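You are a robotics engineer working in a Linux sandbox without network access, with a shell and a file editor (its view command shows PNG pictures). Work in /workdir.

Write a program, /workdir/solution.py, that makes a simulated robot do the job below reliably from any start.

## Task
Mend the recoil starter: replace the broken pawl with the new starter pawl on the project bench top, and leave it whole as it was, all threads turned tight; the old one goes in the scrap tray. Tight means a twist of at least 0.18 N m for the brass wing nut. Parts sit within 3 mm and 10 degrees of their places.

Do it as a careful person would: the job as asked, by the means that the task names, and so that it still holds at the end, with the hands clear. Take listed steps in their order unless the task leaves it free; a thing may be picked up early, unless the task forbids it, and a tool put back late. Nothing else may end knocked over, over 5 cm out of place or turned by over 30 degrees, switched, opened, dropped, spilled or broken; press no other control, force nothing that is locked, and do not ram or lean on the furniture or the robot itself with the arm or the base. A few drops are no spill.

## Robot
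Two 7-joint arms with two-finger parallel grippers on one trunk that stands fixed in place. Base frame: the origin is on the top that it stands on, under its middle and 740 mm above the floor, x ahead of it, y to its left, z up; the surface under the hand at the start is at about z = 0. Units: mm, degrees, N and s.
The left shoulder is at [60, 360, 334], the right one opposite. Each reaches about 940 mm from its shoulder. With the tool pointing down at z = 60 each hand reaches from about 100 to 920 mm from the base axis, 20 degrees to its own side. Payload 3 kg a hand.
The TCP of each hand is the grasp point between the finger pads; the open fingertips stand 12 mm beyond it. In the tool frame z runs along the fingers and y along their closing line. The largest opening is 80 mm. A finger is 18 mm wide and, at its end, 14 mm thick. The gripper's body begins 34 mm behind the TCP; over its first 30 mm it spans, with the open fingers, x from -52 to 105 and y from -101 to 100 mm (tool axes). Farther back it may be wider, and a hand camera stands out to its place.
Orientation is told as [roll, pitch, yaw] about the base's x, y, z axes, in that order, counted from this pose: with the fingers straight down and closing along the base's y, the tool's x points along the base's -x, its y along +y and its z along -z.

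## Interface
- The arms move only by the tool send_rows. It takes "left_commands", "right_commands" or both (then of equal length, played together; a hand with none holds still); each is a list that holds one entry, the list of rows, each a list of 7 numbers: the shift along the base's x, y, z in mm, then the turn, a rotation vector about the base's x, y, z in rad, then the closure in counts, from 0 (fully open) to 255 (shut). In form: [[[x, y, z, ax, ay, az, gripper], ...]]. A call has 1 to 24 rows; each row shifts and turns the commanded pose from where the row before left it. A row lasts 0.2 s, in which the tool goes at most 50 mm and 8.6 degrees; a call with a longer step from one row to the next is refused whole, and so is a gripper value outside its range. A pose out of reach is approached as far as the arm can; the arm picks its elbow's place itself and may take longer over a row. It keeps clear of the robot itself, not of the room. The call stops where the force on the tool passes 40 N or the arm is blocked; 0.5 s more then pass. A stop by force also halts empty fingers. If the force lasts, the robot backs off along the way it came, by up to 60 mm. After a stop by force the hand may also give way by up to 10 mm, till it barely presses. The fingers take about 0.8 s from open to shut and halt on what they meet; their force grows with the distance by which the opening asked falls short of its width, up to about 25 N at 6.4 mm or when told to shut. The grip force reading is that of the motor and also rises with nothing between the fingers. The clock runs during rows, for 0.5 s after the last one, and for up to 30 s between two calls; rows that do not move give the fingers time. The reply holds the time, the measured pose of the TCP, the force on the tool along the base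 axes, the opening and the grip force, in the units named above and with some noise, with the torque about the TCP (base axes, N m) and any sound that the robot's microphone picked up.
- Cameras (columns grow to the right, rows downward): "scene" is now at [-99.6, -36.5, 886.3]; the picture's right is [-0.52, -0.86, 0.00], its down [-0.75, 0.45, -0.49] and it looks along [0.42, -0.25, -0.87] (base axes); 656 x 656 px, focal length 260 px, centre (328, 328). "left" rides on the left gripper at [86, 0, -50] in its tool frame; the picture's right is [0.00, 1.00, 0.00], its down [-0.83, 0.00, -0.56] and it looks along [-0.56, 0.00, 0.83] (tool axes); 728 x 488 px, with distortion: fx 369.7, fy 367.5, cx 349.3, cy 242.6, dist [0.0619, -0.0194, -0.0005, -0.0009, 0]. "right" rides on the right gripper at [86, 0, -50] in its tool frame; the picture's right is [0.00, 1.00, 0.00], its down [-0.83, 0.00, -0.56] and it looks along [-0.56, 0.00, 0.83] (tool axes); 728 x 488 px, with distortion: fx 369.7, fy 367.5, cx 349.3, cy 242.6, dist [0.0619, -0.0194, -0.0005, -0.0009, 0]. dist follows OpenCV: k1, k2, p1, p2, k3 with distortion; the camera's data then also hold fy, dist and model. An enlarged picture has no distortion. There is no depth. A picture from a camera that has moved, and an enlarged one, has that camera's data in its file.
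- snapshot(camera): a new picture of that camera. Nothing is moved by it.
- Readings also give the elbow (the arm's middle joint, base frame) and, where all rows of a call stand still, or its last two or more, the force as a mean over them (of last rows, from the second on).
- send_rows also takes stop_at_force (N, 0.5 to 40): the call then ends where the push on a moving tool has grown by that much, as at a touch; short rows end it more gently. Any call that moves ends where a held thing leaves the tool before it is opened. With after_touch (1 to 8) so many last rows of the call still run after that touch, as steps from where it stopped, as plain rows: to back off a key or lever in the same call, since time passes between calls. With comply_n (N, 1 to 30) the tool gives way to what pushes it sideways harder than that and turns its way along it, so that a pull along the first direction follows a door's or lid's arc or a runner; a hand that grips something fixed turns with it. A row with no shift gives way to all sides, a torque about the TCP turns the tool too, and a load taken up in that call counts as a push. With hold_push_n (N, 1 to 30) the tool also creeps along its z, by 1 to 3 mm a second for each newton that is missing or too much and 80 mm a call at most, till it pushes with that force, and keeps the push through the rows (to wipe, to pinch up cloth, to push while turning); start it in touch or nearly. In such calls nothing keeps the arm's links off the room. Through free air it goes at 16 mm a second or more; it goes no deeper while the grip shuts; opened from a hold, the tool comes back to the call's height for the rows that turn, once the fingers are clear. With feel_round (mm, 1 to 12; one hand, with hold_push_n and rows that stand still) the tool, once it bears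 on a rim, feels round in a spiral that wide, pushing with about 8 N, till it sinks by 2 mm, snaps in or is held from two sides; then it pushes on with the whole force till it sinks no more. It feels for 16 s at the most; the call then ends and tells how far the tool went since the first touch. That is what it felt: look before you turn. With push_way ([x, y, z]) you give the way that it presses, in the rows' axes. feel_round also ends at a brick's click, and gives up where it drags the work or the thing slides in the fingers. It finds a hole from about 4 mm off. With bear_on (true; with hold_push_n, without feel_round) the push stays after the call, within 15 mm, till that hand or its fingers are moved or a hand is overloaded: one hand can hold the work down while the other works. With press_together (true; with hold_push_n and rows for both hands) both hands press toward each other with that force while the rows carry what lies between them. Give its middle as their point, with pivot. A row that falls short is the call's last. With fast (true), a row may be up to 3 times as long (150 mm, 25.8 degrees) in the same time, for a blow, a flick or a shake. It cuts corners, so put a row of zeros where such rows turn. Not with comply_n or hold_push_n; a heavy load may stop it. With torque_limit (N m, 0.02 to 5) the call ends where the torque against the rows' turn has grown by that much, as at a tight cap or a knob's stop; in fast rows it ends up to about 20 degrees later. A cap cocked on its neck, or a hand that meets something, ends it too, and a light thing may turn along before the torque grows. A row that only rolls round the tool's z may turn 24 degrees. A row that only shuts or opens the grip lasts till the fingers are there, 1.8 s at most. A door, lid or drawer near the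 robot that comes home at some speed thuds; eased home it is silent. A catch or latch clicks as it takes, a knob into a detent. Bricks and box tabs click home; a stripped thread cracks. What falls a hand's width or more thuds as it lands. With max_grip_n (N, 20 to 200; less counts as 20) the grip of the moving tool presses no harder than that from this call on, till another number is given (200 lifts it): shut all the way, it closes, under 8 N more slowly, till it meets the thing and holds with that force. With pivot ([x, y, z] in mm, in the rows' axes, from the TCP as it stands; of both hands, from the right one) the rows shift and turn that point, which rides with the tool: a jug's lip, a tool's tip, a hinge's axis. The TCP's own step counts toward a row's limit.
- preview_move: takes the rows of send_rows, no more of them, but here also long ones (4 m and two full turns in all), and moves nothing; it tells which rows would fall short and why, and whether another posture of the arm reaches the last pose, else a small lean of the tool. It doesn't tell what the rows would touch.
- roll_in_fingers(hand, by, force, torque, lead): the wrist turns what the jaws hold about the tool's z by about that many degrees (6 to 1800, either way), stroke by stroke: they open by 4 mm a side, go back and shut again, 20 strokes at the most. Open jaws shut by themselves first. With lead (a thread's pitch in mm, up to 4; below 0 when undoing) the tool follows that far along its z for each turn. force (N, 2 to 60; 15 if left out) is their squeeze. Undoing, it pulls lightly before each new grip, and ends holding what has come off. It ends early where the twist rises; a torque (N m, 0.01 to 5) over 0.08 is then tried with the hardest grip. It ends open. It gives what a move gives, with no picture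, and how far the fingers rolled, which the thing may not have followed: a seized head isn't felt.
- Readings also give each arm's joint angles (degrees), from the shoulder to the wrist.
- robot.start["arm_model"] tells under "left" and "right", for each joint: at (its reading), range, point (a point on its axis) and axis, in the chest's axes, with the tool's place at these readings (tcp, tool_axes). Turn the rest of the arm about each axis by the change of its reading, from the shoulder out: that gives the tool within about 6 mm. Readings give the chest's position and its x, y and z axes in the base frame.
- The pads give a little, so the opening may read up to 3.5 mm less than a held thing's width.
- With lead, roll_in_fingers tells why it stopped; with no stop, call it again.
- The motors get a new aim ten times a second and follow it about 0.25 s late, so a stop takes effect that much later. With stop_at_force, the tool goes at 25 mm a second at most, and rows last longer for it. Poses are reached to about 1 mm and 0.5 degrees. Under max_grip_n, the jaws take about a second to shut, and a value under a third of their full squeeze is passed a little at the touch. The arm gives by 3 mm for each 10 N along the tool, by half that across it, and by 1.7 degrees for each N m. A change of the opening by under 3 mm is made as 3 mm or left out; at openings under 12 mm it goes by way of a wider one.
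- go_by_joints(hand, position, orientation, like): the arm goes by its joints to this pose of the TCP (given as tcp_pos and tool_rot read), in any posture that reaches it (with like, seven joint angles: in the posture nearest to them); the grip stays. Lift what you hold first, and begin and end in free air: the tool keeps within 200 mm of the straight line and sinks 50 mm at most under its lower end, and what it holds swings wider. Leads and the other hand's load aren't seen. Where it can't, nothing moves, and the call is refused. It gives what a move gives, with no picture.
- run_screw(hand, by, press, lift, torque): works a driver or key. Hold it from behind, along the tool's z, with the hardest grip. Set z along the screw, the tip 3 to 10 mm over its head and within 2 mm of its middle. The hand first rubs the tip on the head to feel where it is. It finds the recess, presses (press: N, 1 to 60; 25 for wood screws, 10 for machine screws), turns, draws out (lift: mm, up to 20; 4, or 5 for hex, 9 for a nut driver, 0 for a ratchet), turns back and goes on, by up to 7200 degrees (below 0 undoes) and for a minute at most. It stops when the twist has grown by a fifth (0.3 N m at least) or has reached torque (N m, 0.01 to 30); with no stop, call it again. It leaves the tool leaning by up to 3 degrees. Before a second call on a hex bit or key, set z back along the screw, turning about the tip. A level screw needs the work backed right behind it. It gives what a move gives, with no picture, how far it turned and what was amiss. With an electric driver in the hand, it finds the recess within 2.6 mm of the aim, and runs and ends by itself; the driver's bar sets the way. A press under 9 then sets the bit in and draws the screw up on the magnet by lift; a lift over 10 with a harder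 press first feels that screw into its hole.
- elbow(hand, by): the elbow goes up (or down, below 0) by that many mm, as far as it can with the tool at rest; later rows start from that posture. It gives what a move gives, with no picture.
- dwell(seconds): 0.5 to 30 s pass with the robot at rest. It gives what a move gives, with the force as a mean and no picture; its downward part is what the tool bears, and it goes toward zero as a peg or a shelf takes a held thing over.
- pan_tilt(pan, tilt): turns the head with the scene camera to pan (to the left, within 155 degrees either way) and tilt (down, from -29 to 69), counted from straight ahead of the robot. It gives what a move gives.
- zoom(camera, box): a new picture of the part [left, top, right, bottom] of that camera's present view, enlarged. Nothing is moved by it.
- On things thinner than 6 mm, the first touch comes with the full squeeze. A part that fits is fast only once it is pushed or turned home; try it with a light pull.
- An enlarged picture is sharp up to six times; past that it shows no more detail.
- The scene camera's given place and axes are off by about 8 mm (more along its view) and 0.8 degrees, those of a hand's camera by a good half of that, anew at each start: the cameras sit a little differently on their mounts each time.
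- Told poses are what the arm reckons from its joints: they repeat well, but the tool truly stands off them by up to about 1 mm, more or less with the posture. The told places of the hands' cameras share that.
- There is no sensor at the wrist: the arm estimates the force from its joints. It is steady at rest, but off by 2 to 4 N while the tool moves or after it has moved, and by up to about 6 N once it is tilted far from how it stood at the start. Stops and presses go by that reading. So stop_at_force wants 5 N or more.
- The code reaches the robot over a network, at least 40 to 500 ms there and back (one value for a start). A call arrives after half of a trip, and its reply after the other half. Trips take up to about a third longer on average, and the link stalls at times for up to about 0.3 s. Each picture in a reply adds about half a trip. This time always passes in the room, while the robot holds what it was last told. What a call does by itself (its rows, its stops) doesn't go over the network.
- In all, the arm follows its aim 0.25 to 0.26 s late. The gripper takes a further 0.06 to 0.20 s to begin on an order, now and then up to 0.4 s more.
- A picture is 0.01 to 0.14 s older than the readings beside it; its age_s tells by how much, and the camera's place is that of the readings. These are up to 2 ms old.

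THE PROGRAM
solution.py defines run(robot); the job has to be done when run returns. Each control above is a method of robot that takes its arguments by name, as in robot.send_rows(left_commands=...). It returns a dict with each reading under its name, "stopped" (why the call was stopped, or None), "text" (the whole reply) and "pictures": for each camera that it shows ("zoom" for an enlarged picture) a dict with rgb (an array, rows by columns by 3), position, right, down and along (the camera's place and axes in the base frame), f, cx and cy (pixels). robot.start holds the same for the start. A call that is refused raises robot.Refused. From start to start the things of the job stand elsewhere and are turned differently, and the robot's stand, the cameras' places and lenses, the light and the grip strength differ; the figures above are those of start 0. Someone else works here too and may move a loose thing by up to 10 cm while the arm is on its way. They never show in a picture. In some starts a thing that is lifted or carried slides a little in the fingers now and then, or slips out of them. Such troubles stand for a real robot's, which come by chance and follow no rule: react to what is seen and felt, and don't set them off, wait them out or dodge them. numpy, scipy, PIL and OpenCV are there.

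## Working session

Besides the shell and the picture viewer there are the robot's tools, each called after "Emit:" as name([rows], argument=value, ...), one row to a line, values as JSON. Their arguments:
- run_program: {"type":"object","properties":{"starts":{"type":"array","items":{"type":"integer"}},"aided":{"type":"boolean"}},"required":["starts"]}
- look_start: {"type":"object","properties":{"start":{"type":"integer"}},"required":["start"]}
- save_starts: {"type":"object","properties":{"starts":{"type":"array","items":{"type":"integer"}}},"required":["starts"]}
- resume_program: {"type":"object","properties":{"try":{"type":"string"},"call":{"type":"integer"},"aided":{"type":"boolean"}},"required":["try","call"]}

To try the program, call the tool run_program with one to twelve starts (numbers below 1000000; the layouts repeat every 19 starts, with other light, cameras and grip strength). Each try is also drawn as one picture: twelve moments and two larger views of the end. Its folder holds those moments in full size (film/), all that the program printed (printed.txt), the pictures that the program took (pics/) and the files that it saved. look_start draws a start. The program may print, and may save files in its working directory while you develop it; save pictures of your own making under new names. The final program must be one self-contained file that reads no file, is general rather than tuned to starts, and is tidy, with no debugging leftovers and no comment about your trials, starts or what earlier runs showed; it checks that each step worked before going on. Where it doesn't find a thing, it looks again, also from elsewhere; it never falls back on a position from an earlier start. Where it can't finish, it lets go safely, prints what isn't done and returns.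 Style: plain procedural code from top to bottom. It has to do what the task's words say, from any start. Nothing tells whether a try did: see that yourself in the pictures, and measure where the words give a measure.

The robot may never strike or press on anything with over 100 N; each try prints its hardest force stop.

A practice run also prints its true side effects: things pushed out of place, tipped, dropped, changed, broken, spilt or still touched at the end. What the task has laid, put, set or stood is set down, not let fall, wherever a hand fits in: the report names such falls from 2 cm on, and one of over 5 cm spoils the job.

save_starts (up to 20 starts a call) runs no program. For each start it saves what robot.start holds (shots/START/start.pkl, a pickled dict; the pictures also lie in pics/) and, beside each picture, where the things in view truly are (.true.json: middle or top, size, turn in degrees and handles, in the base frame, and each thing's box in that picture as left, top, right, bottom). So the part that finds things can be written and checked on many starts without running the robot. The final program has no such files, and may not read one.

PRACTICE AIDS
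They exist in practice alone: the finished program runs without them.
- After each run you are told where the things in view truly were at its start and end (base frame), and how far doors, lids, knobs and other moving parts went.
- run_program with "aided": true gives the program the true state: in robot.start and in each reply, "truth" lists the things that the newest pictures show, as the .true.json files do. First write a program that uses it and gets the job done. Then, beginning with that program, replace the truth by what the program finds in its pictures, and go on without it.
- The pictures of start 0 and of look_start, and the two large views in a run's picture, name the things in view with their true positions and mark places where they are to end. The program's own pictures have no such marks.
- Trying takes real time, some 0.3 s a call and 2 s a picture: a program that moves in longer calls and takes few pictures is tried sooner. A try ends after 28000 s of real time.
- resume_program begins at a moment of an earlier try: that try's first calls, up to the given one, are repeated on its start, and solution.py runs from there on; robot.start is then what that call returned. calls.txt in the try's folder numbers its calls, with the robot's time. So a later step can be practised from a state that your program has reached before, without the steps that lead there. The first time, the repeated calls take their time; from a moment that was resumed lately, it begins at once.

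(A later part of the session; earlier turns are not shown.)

View /workdir/pics/m0.png

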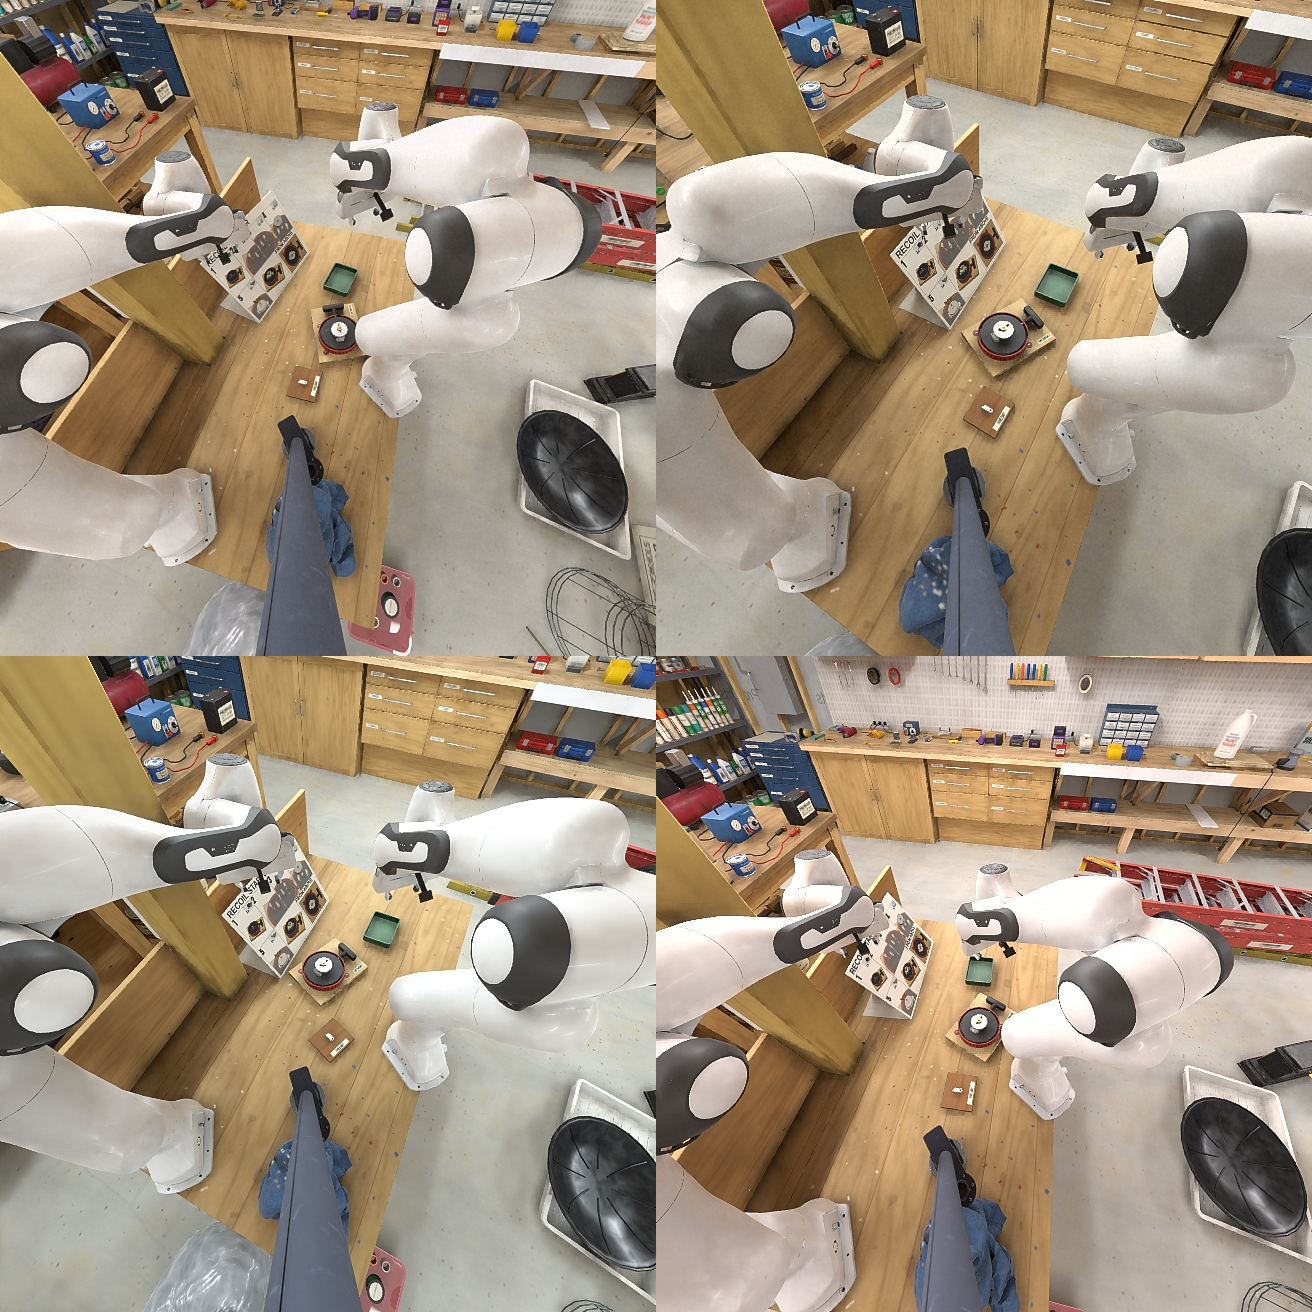

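View /workdir/pics/m1.png

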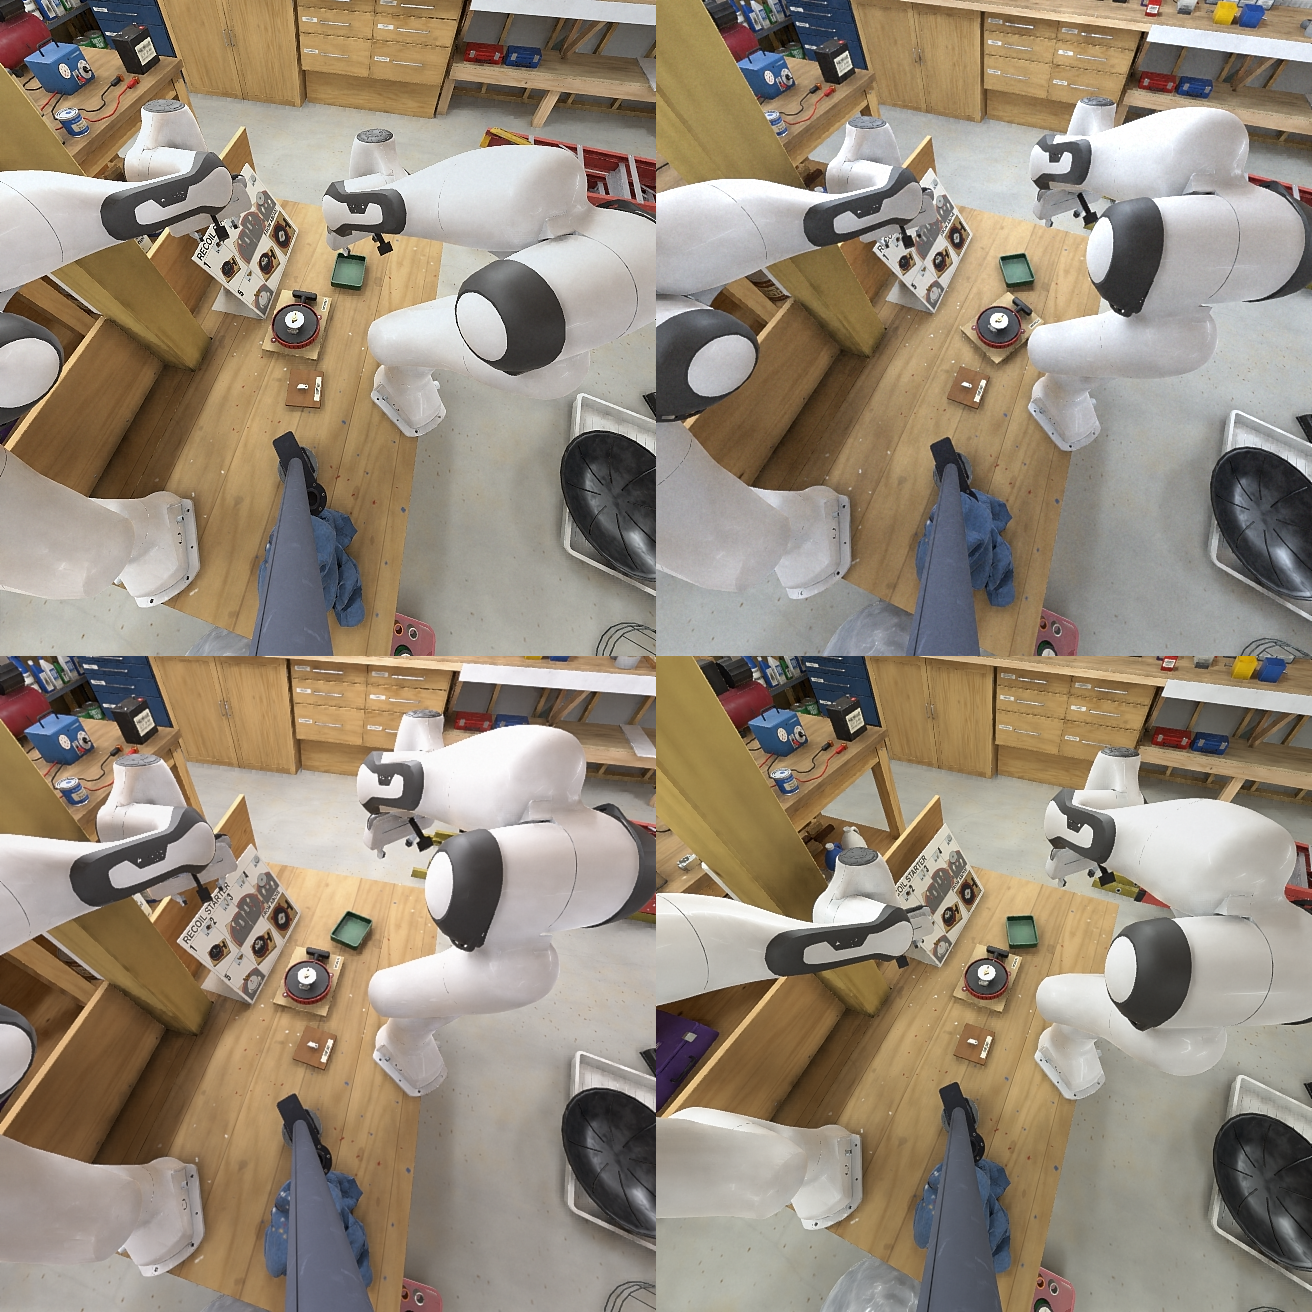

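```bash
mkdir -p /workdir/dev; cd /workdir; cat > dev/base.py <<'EOF'
import numpy as np, cv2, pickle
from scipy.spatial.transform import Rotation as Rot
R0 = np.diag([-1.0, 1.0, -1.0])
S = {}
def rot_of(rpy): return Rot.from_euler('xyz', rpy, degrees=True).as_matrix()
def note(r):
    S['r'] = r
    return r
def pose(hand='right'):
    r = S['r']
    return np.array(r[hand + '_tcp_pos'], float), rot_of(r[hand + '_tool_rot'])
def rows_to(p, R, grip, hand='right', step=40.0, turn=8.0):
    p0, Ra = pose(hand)
    d = np.array(p, float) - p0
    rv = Rot.from_matrix(R @ Ra.T).as_rotvec()
    n = int(max(1, np.ceil(np.linalg.norm(d) / step), np.ceil(np.degrees(np.linalg.norm(rv)) / turn)))
    return [[*(d / n), *(rv / n), grip] for _ in range(n)]
def send(robot, rows, hand='right', **kw):
    rows = [[float(v) for v in r] for r in rows]
    for i in range(0, len(rows), 24):
        r = note(robot.send_rows(**{hand + '_commands': [rows[i:i + 24]]}, **kw))
        if r['stopped']: print('STOP', r['stopped']); break
    return r
def goto(robot, p, rpy, grip=0, hand='right', step=40.0, **kw):
    R = rot_of(rpy) if np.ndim(rpy) == 1 else rpy
    return send(robot, rows_to(p, R, grip, hand, step), hand, **kw)
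def truth(name, r=None):
    t = (r or S['r'])['truth']
    t = t['things'] if isinstance(t, dict) else t
    return [x for x in t if x['name'] == name]
def brief(tag='', hand='right'):
    r = S['r']
    print(tag, 't', r['clock'], r[hand+'_tcp_pos'], r[hand+'_tool_rot'], 'F', r[hand+'_contact_force'], 'T', r[hand+'_torque'], 'w', r[hand+'_width'], 'g', r[hand+'_grasp_force'], r[hand+'_joint angles'], r['stopped'])
def keep(name, pic):
    pickle.dump(pic, open(name + '.pkl', 'wb'))
    cv2.imwrite(name + '.png', pic['rgb'][:, :, ::-1])
def project(pic, P):
    d = np.atleast_2d(P) - pic['position']
    x = d @ pic['right'] / (d @ pic['along']); y = d @ pic['down'] / (d @ pic['along'])
    if 'dist' in pic:
        k1, k2, p1, p2, k3 = pic['dist']; r2 = x * x + y * y
        g = 1 + k1 * r2 + k2 * r2 ** 2 + k3 * r2 ** 3
        x, y = x * g + 2 * p1 * x * y + p2 * (r2 + 2 * x * x), y * g + p1 * (r2 + 2 * y * y) + 2 * p2 * x * y
    return np.stack([pic['cx'] + pic['f'] * x, pic['cy'] + pic.get('fy', pic['f']) * y], -1)
def zoom_at(robot, pic, P, half, cam='right'):
    u, v = project(pic, P)[0]
    d = (np.array(P) - pic['position']) @ pic['along']
    h = half * pic['f'] / d
    H, W = pic['rgb'].shape[:2]
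    box = [max(0,int(u - h)), max(0,int(v - h)), min(W,int(u + h)), min(H,int(v + h))]
    z = robot.zoom(camera=cam, box=box)
    return z['pictures']['zoom']
EOF
cat > dev/e1.py <<'EOF'
def run(robot):
    note(robot.start)
    print(robot.start['truth'])
    st = robot.start
    gp = np.array(truth('guide plate', st)[0]['centre']); yaw = truth('guide plate', st)[0]['yaw']
    lf = truth('leaflet', st)[0]
    npw = np.array([t for t in truth('starter pawl', st) if t['centre'][2] < 30][0]['centre'])
    r = goto(robot, [400, 150, 400], [0, 0, 0], hand='left'); brief('left', 'left')
    print(r['text']); print(r.keys(), r['pictures'].keys())
    r = robot.snapshot(camera='scene'); print(r['text']); print(r.keys())
    pic = r['pictures']['scene']
    keep('leaf', zoom_at(robot, pic, lf['centre'], 260, 'scene'))
    keep('scenez', zoom_at(robot, pic, gp, 300, 'scene'))
    r = goto(robot, [gp[0], gp[1], 260], [0, 0, yaw]); brief()
    r = goto(robot, [gp[0], gp[1], 150], [0, 0, yaw]); brief()
    pic = robot.snapshot(camera='right')['pictures']['right']; keep('a', pic)
    z = zoom_at(robot, pic, gp, 55); keep('az', z); print({k: v for k, v in z.items() if k != 'rgb'}, z['rgb'].shape)
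    for i, a in enumerate([90, -90]):
        r = goto(robot, [gp[0], gp[1], 120], [0, 0, yaw + a]); brief()
        pic = robot.snapshot(camera='right')['pictures']['right']; keep('b%d' % i, pic)
        keep('bz%d' % i, zoom_at(robot, pic, gp, 50))
    r = goto(robot, [gp[0], gp[1], 200], [0, 0, yaw]); brief()
    r = goto(robot, [npw[0], npw[1], 200], [0, 0, 0]); brief()
    r = goto(robot, [npw[0], npw[1], 80], [0, 0, 0]); brief()
    pic = robot.snapshot(camera='right')['pictures']['right']; keep('c', pic)
    keep('cz', zoom_at(robot, pic, npw, 30))
    r = goto(robot, [npw[0], npw[1], 250], [0, 0, 0]); brief()
    a = np.radians(lf['yaw'])
    L = np.array(lf['centre'])
    r = goto(robot, [L[0]-230, L[1]-160, 330], [0, 0, 0]); brief()
    r = goto(robot, [L[0]-150, L[1]-130, 330], [0, -15, lf['yaw']+90]); brief()
    pic = robot.snapshot(camera='right')['pictures']['right']; keep('d', pic)
    keep('dz', zoom_at(robot, pic, L, 230))
    print(S['r']['truth'])
EOF
cat dev/base.py dev/e1.py > solution.py
```

```text
(no output)
```

Emit:
run_program(starts=[4], aided=true)

```text
start 4: the program crashed; ended at 28 s after 19 calls; force stops 1, the hardest at 44 N; side effects: none; picture: runs/002_start4/film.png
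truly, at the start (base frame, mm): recoil starter middle [385.0, -194.0, 44.0], turned -42.0 degrees; starter pawl middle [345.0, -158.0, 55.0], turned 138.0 degrees; guide plate middle [368.0, -179.0, 68.0], turned -42.0 degrees; starter pawl middle [185.0, -107.0, 18.0], turned -35.0 degrees; brass wing nut middle [368.0, -179.0, 83.0], turned -42.0 degrees; broken pawl middle [389.0, -203.0, 55.0], turned -42.0 degrees; scrap tray inside top [486.0, -448.0, 4.0], turned -41.0 degrees; scrap tray middle [486.0, -448.0, 15.0], turned -41.0 degrees; leaflet middle [677.0, -175.0, 133.0], turned -42.0 degrees; parts board middle [182.0, -112.0, 6.0], turned -35.0 degrees
truly, at the end (base frame, mm): recoil starter middle [385.0, -194.0, 44.0], turned -42.0 degrees; starter pawl middle [345.0, -158.0, 55.0], turned 138.0 degrees; guide plate middle [368.0, -179.0, 68.0], turned -42.0 degrees; starter pawl middle [185.0, -107.0, 18.0], turned -35.0 degrees; brass wing nut middle [368.0, -179.0, 83.0], turned -42.0 degrees; broken pawl middle [389.0, -203.0, 55.0], turned -42.0 degrees; scrap tray inside top [486.0, -448.0, 4.0], turned -41.0 degrees; parts board middle [182.0, -112.0, 6.0], turned -35.0 degrees; leaflet middle [677.0, -175.0, 133.0], turned -42.0 degrees; scrap tray middle [486.0, -448.0, 15.0], turned -41.0 degrees
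'left_elbow', 'right_tcp_pos', 'right_tool_rot', 'right_contact_force', 'right_torque', 'right_width', 'right_grasp_force', 'right_joint angles', 'right_elbow', "left joints allow a turn about the tool's z of", 'the left wrist leant on something, up to 23 N', 'chest position', 'chest axes', 'head pan, tilt', 'stops so far', 'stopped in row 4 (left hand)', 'truth', 'pictures']) dict_keys([])
taken
dict_keys(['stopped', 'text', 'taken', 'truth', 'pictures'])
 t 6.0 [367.5, -179.3, 258.9] [0.2, -0.2, -42.1] F [0.2, 0.2, -2.4] T [-0.28, 0.1, 0.01] w 80.2 g 0.0 [-3.5, -34.1, 35.3, 157.9, 23.7, 53.1, 54.3] None
 t 7.6 [369.1, -179.1, 150.6] [-0.2, 0.2, -42.0] F [-0.8, -0.1, 1.9] T [-0.27, 0.03, 0.14] w 80.2 g 0.0 [-8.7, -14.5, 43.6, 162.8, 20.8, 29.7, 57.7] None
{'position': array([ 304.9, -121.6,  201. ]), 'right': array([ 0.6687,  0.7435, -0.0024]), 'down': array([ 0.6168, -0.5529,  0.5603]), 'along': array([ 0.4153, -0.3761, -0.8283]), 'f': 699.2, 'cx': 365.1, 'cy': 259.3, 'age_s': 0.089} (485, 728, 3)
 t 12.5 [367.4, -178.5, 121.1] [0.3, -0.2, 48.4] F [-1.0, 0.0, 0.3] T [-0.13, -0.17, 0.2] w 80.2 g 0.0 [2.0, -6.0, 30.8, 164.0, 9.4, 21.3, -24.6] None
 t 19.5 [367.5, -178.7, 120.7] [-0.3, 0.1, -132.2] F [-0.6, 0.3, -0.5] T [-0.27, -0.09, 0.1] w 80.2 g 0.0 [20.5, -5.2, 10.8, 164.0, 3.6, 21.2, -199.9] None
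 t 24.3 [366.2, -177.1, 178.7] [-0.1, -0.3, -66.6] F [1.1, -1.9, -1.3] T [0.09, 0.25, -0.03] w 80.2 g 0.1 [109.6, -98.8, -80.4, 155.4, -85.1, 102.3, -208.6] None
 t 25.4 [363.1, -175.2, 180.0] [0.0, -0.4, -66.1] F [1.1, -1.8, -0.4] T [0.15, 0.18, 0.0] w 80.2 g 0.1 [110.0, -98.6, -80.1, 155.6, -84.7, 102.2, -208.5] None
 t 26.6 [360.0, -173.3, 178.7] [-0.1, -0.3, -65.2] F [0.2, 0.7, -0.2] T [-0.16, 0.1, 0.05] w 80.2 g 0.1 [110.1, -98.5, -80.4, 156.0, -84.8, 102.0, -208.9] None
Traceback (most recent call last):
  File "solution.py", line 78, in run
    keep('cz', zoom_at(robot, pic, npw, 30))
               ~~~~~~~^^^^^^^^^^^^^^^^^^^^^
  File "solution.py", line 51, in zoom_at
    z = robot.zoom(camera=cam, box=box)
Refused: -97 is not a number from 0 to 488
```

```bash
cd /workdir; ls -R runs/002_start4 | head -50; head -c 5000 runs/002_start4/printed.txt; cat runs/002_start4/calls.txt | cut -c1-250
```

```text
runs/002_start4:
a.pkl
a.png
az.pkl
az.png
b0.pkl
b0.png
b1.pkl
b1.png
bz0.pkl
bz0.png
bz1.pkl
bz1.png
c.pkl
c.png
calls.txt
film
film.png
leaf.pkl
leaf.png
pics
printed.txt
scenez.pkl
scenez.png
solution.py

runs/002_start4/film:
00_0s.png
01_2s.png
02_2s.png
03_8s.png
04_8s.png
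05_13s.png
06_13s.png
07_19s.png
08_19s.png
09_25s.png
10_25s.png
11_28s.png

runs/002_start4/pics:
000_left.json
000_left.png
000_right.json
000_right.png
000_scene.json
000_scene.png
002_scene.json
002_scene.png
003_zoom.json
[{'name': 'recoil starter', 'centre': [385.0, -194.0, 44.0], 'size': [230.0, 176.0, 88.0], 'yaw': -42.0, 'tilt': 0, 'foot_top_z': [0.0, 88.0]}, {'name': 'starter pawl', 'centre': [345.0, -158.0, 55.0], 'size': [11.0, 31.0, 11.0], 'yaw': 138.0, 'tilt': 0, 'foot_top_z': [49.0, 60.0]}, {'name': 'guide plate', 'centre': [368.0, -179.0, 68.0], 'size': [58.0, 58.0, 12.0], 'yaw': -42.0, 'tilt': 0, 'foot_top_z': [62.0, 74.0]}, {'name': 'starter pawl', 'centre': [185.0, -107.0, 18.0], 'size': [11.0, 31.0, 11.0], 'yaw': -35.0, 'tilt': 0, 'foot_top_z': [12.0, 23.0]}, {'name': 'brass wing nut', 'centre': [368.0, -179.0, 83.0], 'size': [37.0, 18.0, 18.0], 'yaw': -42.0, 'tilt': 0, 'foot_top_z': [74.0, 92.0]}, {'name': 'broken pawl', 'centre': [389.0, -203.0, 55.0], 'size': [11.0, 23.0, 11.0], 'yaw': -42.0, 'tilt': 0, 'foot_top_z': [49.0, 60.0]}, {'name': 'scrap tray inside', 'top': [486.0, -448.0, 4.0], 'size': [130.0, 100.0], 'yaw': -41.0}, {'name': 'scrap tray', 'centre': [486.0, -448.0, 15.0], 'size': [140.0, 110.0, 30.0], 'yaw': -41.0, 'tilt': 0, 'foot_top_z': [0.0, 30.0]}, {'name': 'leaflet', 'centre': [677.0, -175.0, 133.0], 'size': [420.0, 193.0, 265.0], 'yaw': -42.0, 'tilt': 0, 'foot_top_z': [0.0, 265.0]}, {'name': 'parts board', 'centre': [182.0, -112.0, 6.0], 'size': [110.0, 100.0, 12.0], 'yaw': -35.0, 'tilt': 0, 'foot_top_z': [0.0, 12.0]}]
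STOP stopped in row 4 (left hand): the force on the tool passed its limit at 44 N (the readings are from after the stop); the commanded pose is now the measured one
left t 1.6 [503.2, -19.8, 345.3] [0.0, 0.0, -1.3] F [-0.3, -0.6, -1.7] T [0.22, 0.06, 0.08] w 80.2 g 0.1 [35.6, 5.6, 5.2, 109.5, -0.5, 64.9, 39.7] stopped in row 4 (left hand): the force on the tool passed its limit at 44 N (the readings are from after the stop); the commanded pose is now the measured one
clock: 1.6
left_tcp_pos: [503.2, -19.8, 345.3]
left_tool_rot: [0.0, 0.0, -1.3]
left_contact_force: [-0.3, -0.6, -1.7]
left_torque: [0.22, 0.06, 0.08]
left_width: 80.2
left_grasp_force: 0.1
left_joint angles: [35.6, 5.6, 5.2, 109.5, -0.5, 64.9, 39.7]
left_elbow: [147.0, 288.0, 640.1]
right_tcp_pos: [377.2, -406.6, 268.1]
right_tool_rot: [0.0, 0.0, 0.0]
right_contact_force: [-2.2, -0.6, -1.4]
right_torque: [-0.01, -0.21, -0.02]
right_width: 80.2
right_grasp_force: 0.0
right_joint angles: [-12.3, -37.4, 4.2, 163.5, 3.2, 53.8, -10.9]
right_elbow: [-62.1, -327.1, 635.2]
left joints allow a turn about the tool's z of: [250.0, -80.0]
the left wrist leant on something, up to 23 N
chest position: [-0.2, -0.2, 334.0]
chest axes: [[1.0, 0.0, 0.0], [0.0, 1.0, 0.0002], [0.0, -0.0002, 1.0]]
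head pan, tilt: [-29.2, 60.8]
stops so far: 1, the hardest at 44 N
stopped in row 4 (left hand): the force on the tool passed its limit at 44 N (the readings are from after the stop); the commanded pose is now the measured one
dict_keys(['stopped', 'text', 'clock', 'left_tcp_pos', 'left_tool_rot', 'left_contact_force', 'left_torque', 'left_width', 'left_grasp_force', 'left_joint angles', 'left_elbow', 'right_tcp_pos', 'right_tool_rot', 'right_contact_force', 'right_torque', 'right_width', 'right_grasp_force', 'right_joint angles', 'right_elbow', "left joints allow a turn about the tool's z of", 'the left wrist leant on something, up to 23 N', 'chest position', 'chest axes', 'head pan, tilt', 'stops so far', 'stopped in row 4 (left hand)', 'truth', 'pictures']) dict_keys([])
taken
dict_keys(['stopped', 'text', 'taken', 'truth', 'pictures'])
 t 6.0 [367.5, -179.3, 258.9] [0.2, -0.2, -42.1] F [0.2, 0.2, -2.4] T [-0.28, 0.1, 0.01] w 80.2 g 0.0 [-3.5, -34.1, 35.3, 157.9, 23.7, 53.1, 54.3] None
 t 7.6 [369.1, -179.1, 150.6] [-0.2, 0.2, -42.0] F [-0.8, -0.1, 1.9] T [-0.27, 0.03, 0.14] w 80.2 g 0.0 [-8.7, -14.5, 43.6, 162.8, 20.8, 29.7, 57.7] None
{'position': array([ 304.9, -121.6,  201. ]), 'right': array([ 0.6687,  0.7435, -0.0024]), 'down': array([ 0.6168, -0.5529,  0.5603]), 'along': array([ 0.4153, -0.3761, -0.8283]), 'f': 699.2, 'cx': 365.1, 'cy': 259.3, 'age_s': 0.089} (485, 728, 3)
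 t 12.5 [367.4, -178.5, 121.1] [0.3, -0.2, 48.4] F [-1.0, 0.0, 0.3] T [-0.13, -0.17, 0.2] w 80.2 g 0.0 [2.0, -6.0, 30.8, 164.0, 9.4, 21.3, -24.6] None
 t 19.5 [367.5, -178.7, 120.7] [-0.3, 0.1, -132.2] F [-0.6, 0.3, -0.5] T [-0.27, -0.09, 0.1] w 80.2 g 0.0 [20.5, -5.2, 10.8, 164.0, 3.6, 21.2, -199.9] None
 t 24.3 [366.2, -177.1, 178.7] [-0.1, -0.3, -66.6] F [1.1, -1.9, -1.3] T [0.09, 0.25, -0.03] w 80.2 g 0.1 [109.6, -98.8, -80.4, 155.4, -85.1, 102.3, -208.6] None
 t 25.4 [363.1, -175.2, 180.0] [0.0, -0.4, -66.1] F [1.1, -1.8, -0.4] T [0.15, 0.18, 0.0] w 80.2 g 0.1 [110.0, -98.6, -80.1, 155.6, -84.7, 102.2, -208.5] None
 t 26.6 [360.0, -173.3, 178.7] [-0.1, -0.3, -65.2] F [0.2, 0.7, -0.2] T [-0.16, 0.1, 0.05] w 80.2 g 0.1 [110.1, -98.5, -80.4, 156.0, -84.8, 102.0, -208.9] None
Traceback (most recent call last):
2 2.0 s snapshot
3 2.7 s zoom
4 3.5 s zoom
5 6.0 s send_rows
6 7.6 s send_rows
7 8.1 s snapshot
8 8.8 s zoom
9 12.5 s send_rows
10 12.9 s snapshot
11 13.6 s zoom
12 19.5 s send_rows
13 19.9 s snapshot
14 20.6 s zoom
15 24.3 s send_rows
16 25.4 s send_rows
17 26.6 s send_rows
18 27.1 s snapshot
```

View /workdir/runs/002_start4/film.png

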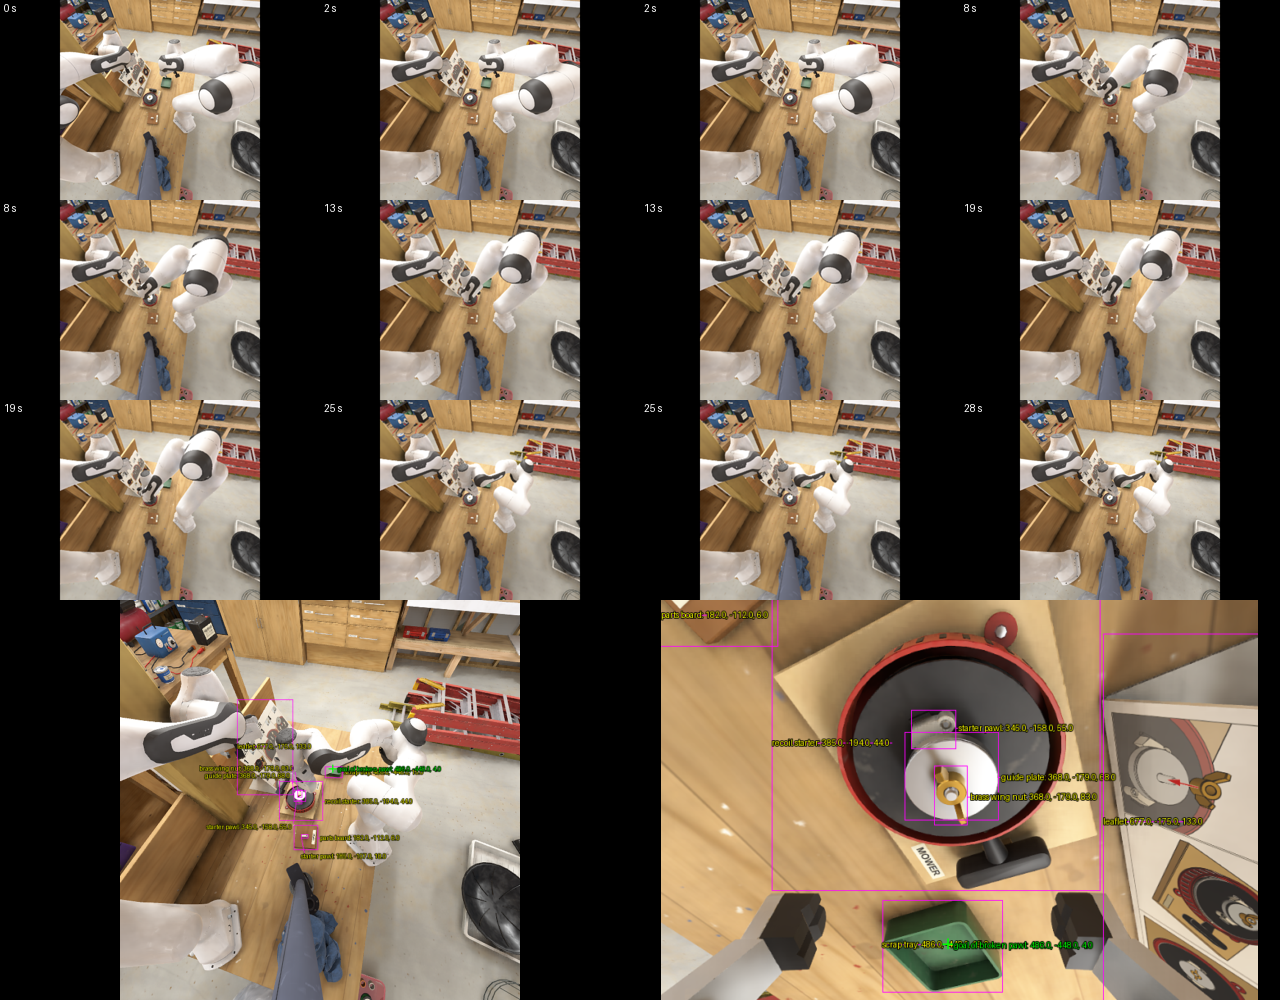

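View /workdir/runs/002_start4/leaf.png

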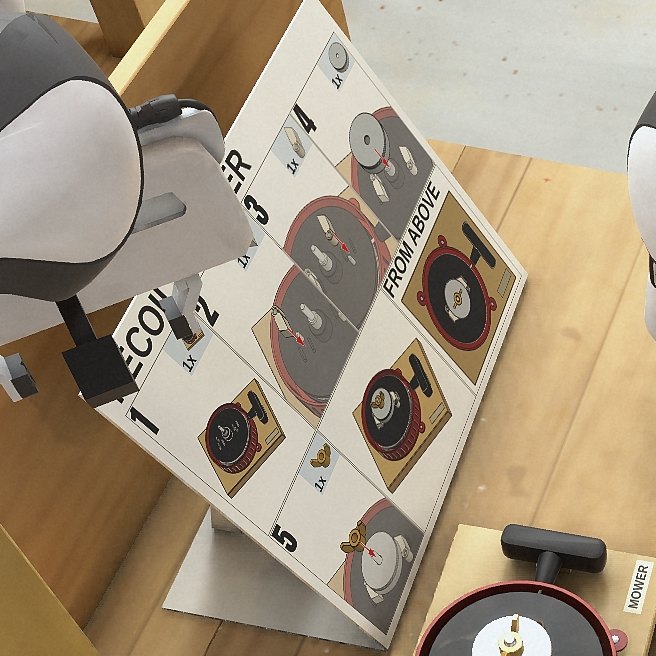

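View /workdir/runs/002_start4/az.png

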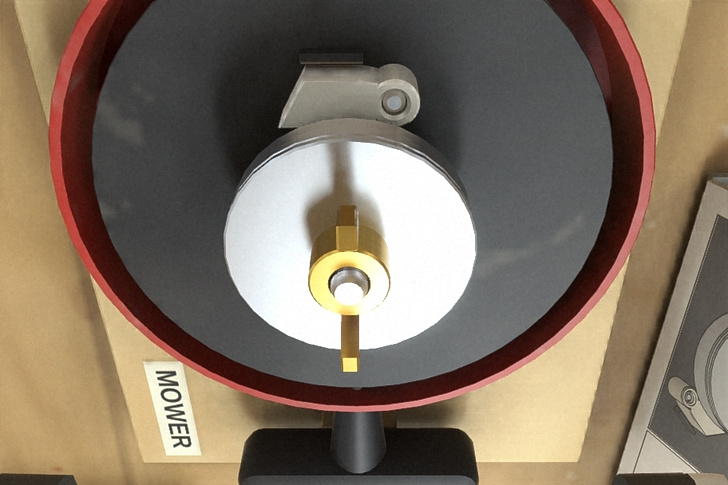

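View /workdir/runs/002_start4/bz0.png

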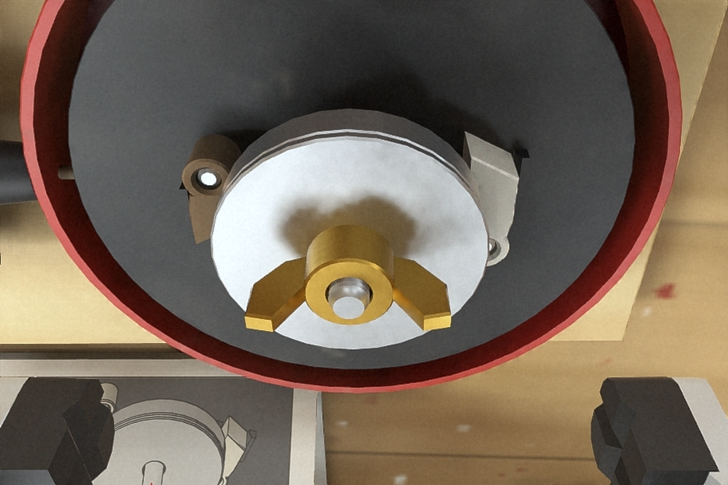

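View /workdir/runs/002_start4/bz1.png

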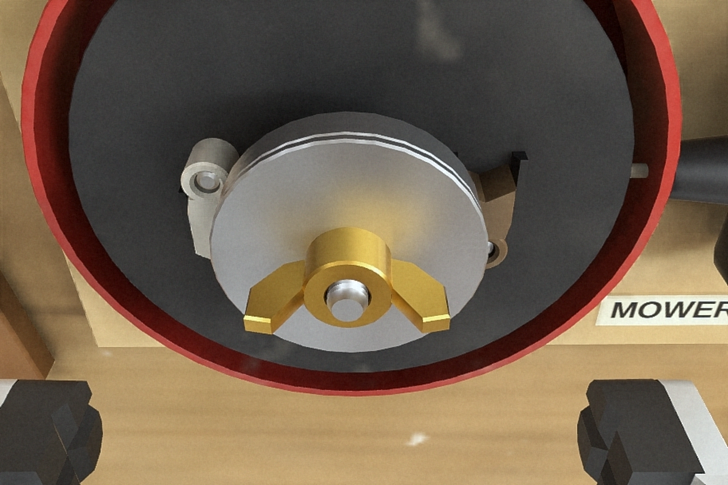

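View /workdir/runs/002_start4/scenez.png

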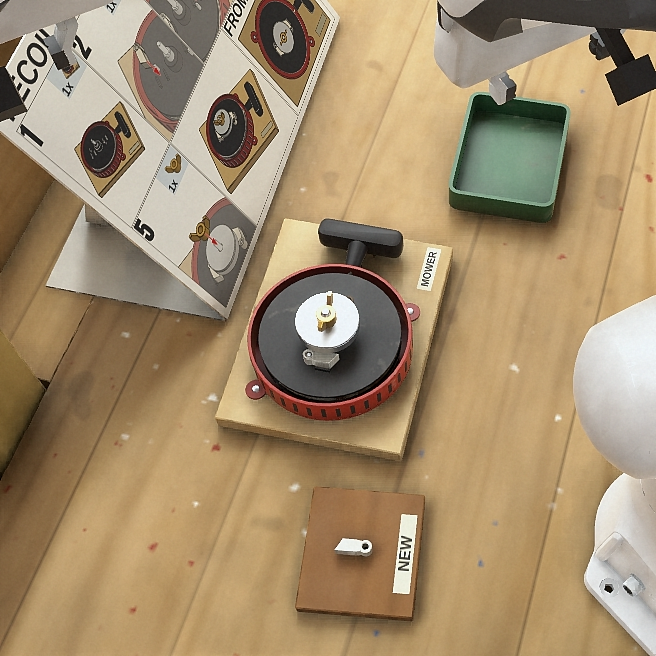

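```bash
cd /workdir; cat > dev/top.py <<'EOF'
import sys; sys.path.insert(0,'dev')
from base import *
import json
tiles=[]
for s in range(19):
    d=pickle.load(open(f'shots/{s}/start.pkl','rb')); pic=d['pictures']['scene']
    sc=3.2
    xs=np.arange(900,-100,-sc); ys=np.arange(400,-700,-sc)
    X,Y=np.meshgrid(xs,ys,indexing='ij')
    uv=project(pic,np.stack([X.ravel(),Y.ravel(),0*X.ravel()],1)).reshape(*X.shape,2).astype(np.float32)
    im=cv2.remap(pic['rgb'],uv[...,0],uv[...,1],cv2.INTER_CUBIC)
    for x in range(0,900,200): cv2.line(im,(0,int((900-x)/sc)),(im.shape[1],int((900-x)/sc)),(0,0,255),1)
    for y in range(-600,400,200): cv2.line(im,(int((400-y)/sc),0),(int((400-y)/sc),im.shape[0]),(0,0,255) if y else (255,0,0),1)
    cv2.putText(im,str(s),(5,25),0,0.9,(255,0,0),2)
    tiles.append(im)
tiles.append(tiles[0]*0)
cv2.imwrite('pics/top.png',np.vstack([np.hstack(tiles[i*5:i*5+5]) for i in range(4)])[:,:,::-1])
EOF
python3 dev/top.py
```

```text
(no output)
```

View /workdir/pics/top.png

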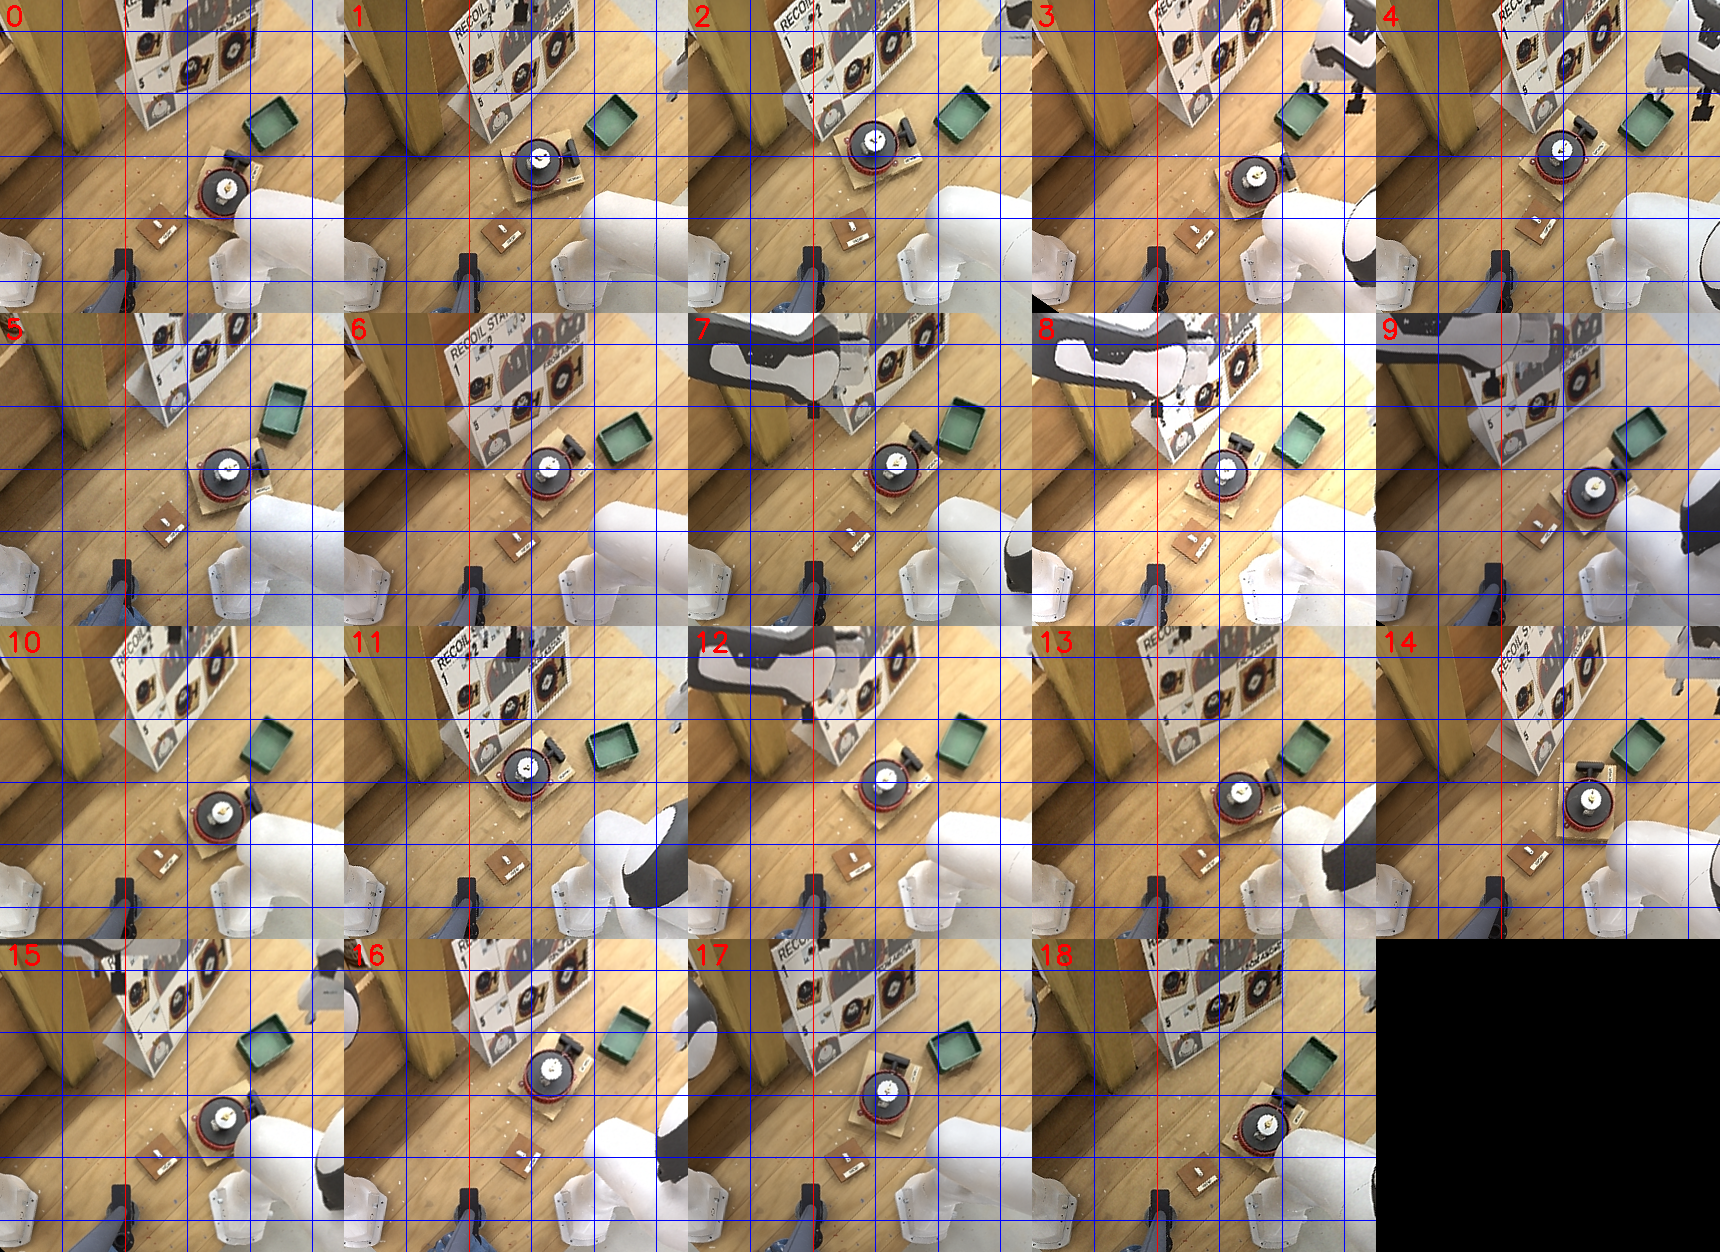

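```bash
cd /workdir; cat >> dev/base.py <<'EOF'
def yaw_now(hand='left'):
    y = S['r'][hand + '_tool_rot'][2]
    c = -115 if hand == 'left' else -60
    return (y - c + 180) % 360 - 180 + c
def mv(robot, p=None, yaw=None, grip=0, hand='left', step=40.0, still=0, **kw):
    p0, Ra = pose(hand); y0 = yaw_now(hand)
    p = p0 if p is None else np.array(p, float)
    yaw = y0 if yaw is None else yaw
    d = p - p0
    n = int(max(1, np.ceil(np.linalg.norm(d) / step), np.ceil(abs(yaw - y0) / 8.0)))
    rows = []
    for i in range(n):
        Rb = rot_of([0, 0, y0 + (yaw - y0) * (i + 1) / n])
        rows.append([*(d / n), *Rot.from_matrix(Rb @ Ra.T).as_rotvec(), grip]); Ra = Rb
    rows += [[0, 0, 0, 0, 0, 0, grip]] * still
    return send(robot, rows, hand, **kw)
def shot(robot, name, P=None, half=30, cam='left'):
    pic = robot.snapshot(camera=cam)['pictures'][cam]; keep(name, pic)
    if P is not None: keep(name + 'z', zoom_at(robot, pic, P, half, cam))
    return pic
def cnt(w): return float(np.clip(255 * (1 - w / 80), 0, 255))
def L(tag=''): brief(tag, 'left')
def tr(*names):
    for n in names: print('    ', n, [(t['centre'], t['yaw'], t['tilt']) for t in truth(n)])
EOF
cat > dev/e2.py <<'EOF'
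def run(robot):
    note(robot.start)
    st = robot.start
    gp = np.array(truth('guide plate', st)[0]['centre']); yaw = truth('guide plate', st)[0]['yaw']
    npw = np.array([t for t in truth('starter pawl', st) if t['centre'][2] < 30][0]['centre'])
    mv(robot, [450, -620, 350], 0, hand='right'); brief()
    mv(robot, [gp[0], gp[1], 320], 0); L()
    mv(robot, [gp[0]-60, gp[1]-60, 320], 40); L()
    pic = shot(robot, 'lf')
    mv(robot, [npw[0], npw[1], 200], -60); L()
    mv(robot, [npw[0], npw[1], 60], -60); L()
    shot(robot, 'np0', npw, 25)
    mv(robot, None, -150); L()
    shot(robot, 'np1', npw, 25)
    mv(robot, None, None, 255, still=5); L()
    shot(robot, 'shut', pose('left')[0], 35)
    mv(robot, [npw[0], npw[1], 200], -60); L()
    mv(robot, [gp[0], gp[1], 200], yaw - 180, cnt(46)); L()
    mv(robot, [gp[0], gp[1], 110], None, cnt(46)); L()
    shot(robot, 'n0', gp + [0, 0, 15], 35)
    mv(robot, [gp[0], gp[1], 89], None, cnt(46), stop_at_force=8, still=2); L()
    shot(robot, 'n1', gp + [0, 0, 15], 35)
    mv(robot, None, None, 255, still=6); L('gripped')
    shot(robot, 'n2', gp + [0, 0, 15], 35)
    for k in range(6):
        r = send(robot, [[0, 0, 0.05, 0, 0, np.radians(10), 255]] * 3 , 'left') if False else send(robot, [[0, 0, 0.025, 0, 0, np.radians(7.5), 255]] * 4 + [[0,0,0,0,0,0,255]]*2, 'left'); L('turn'); tr('brass wing nut', 'recoil starter', 'guide plate')
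    print(r['text'])
    shot(robot, 'n3', gp + [0, 0, 15], 35)
EOF
cat dev/base.py dev/e2.py > solution.py
```

```text
(no output)
```

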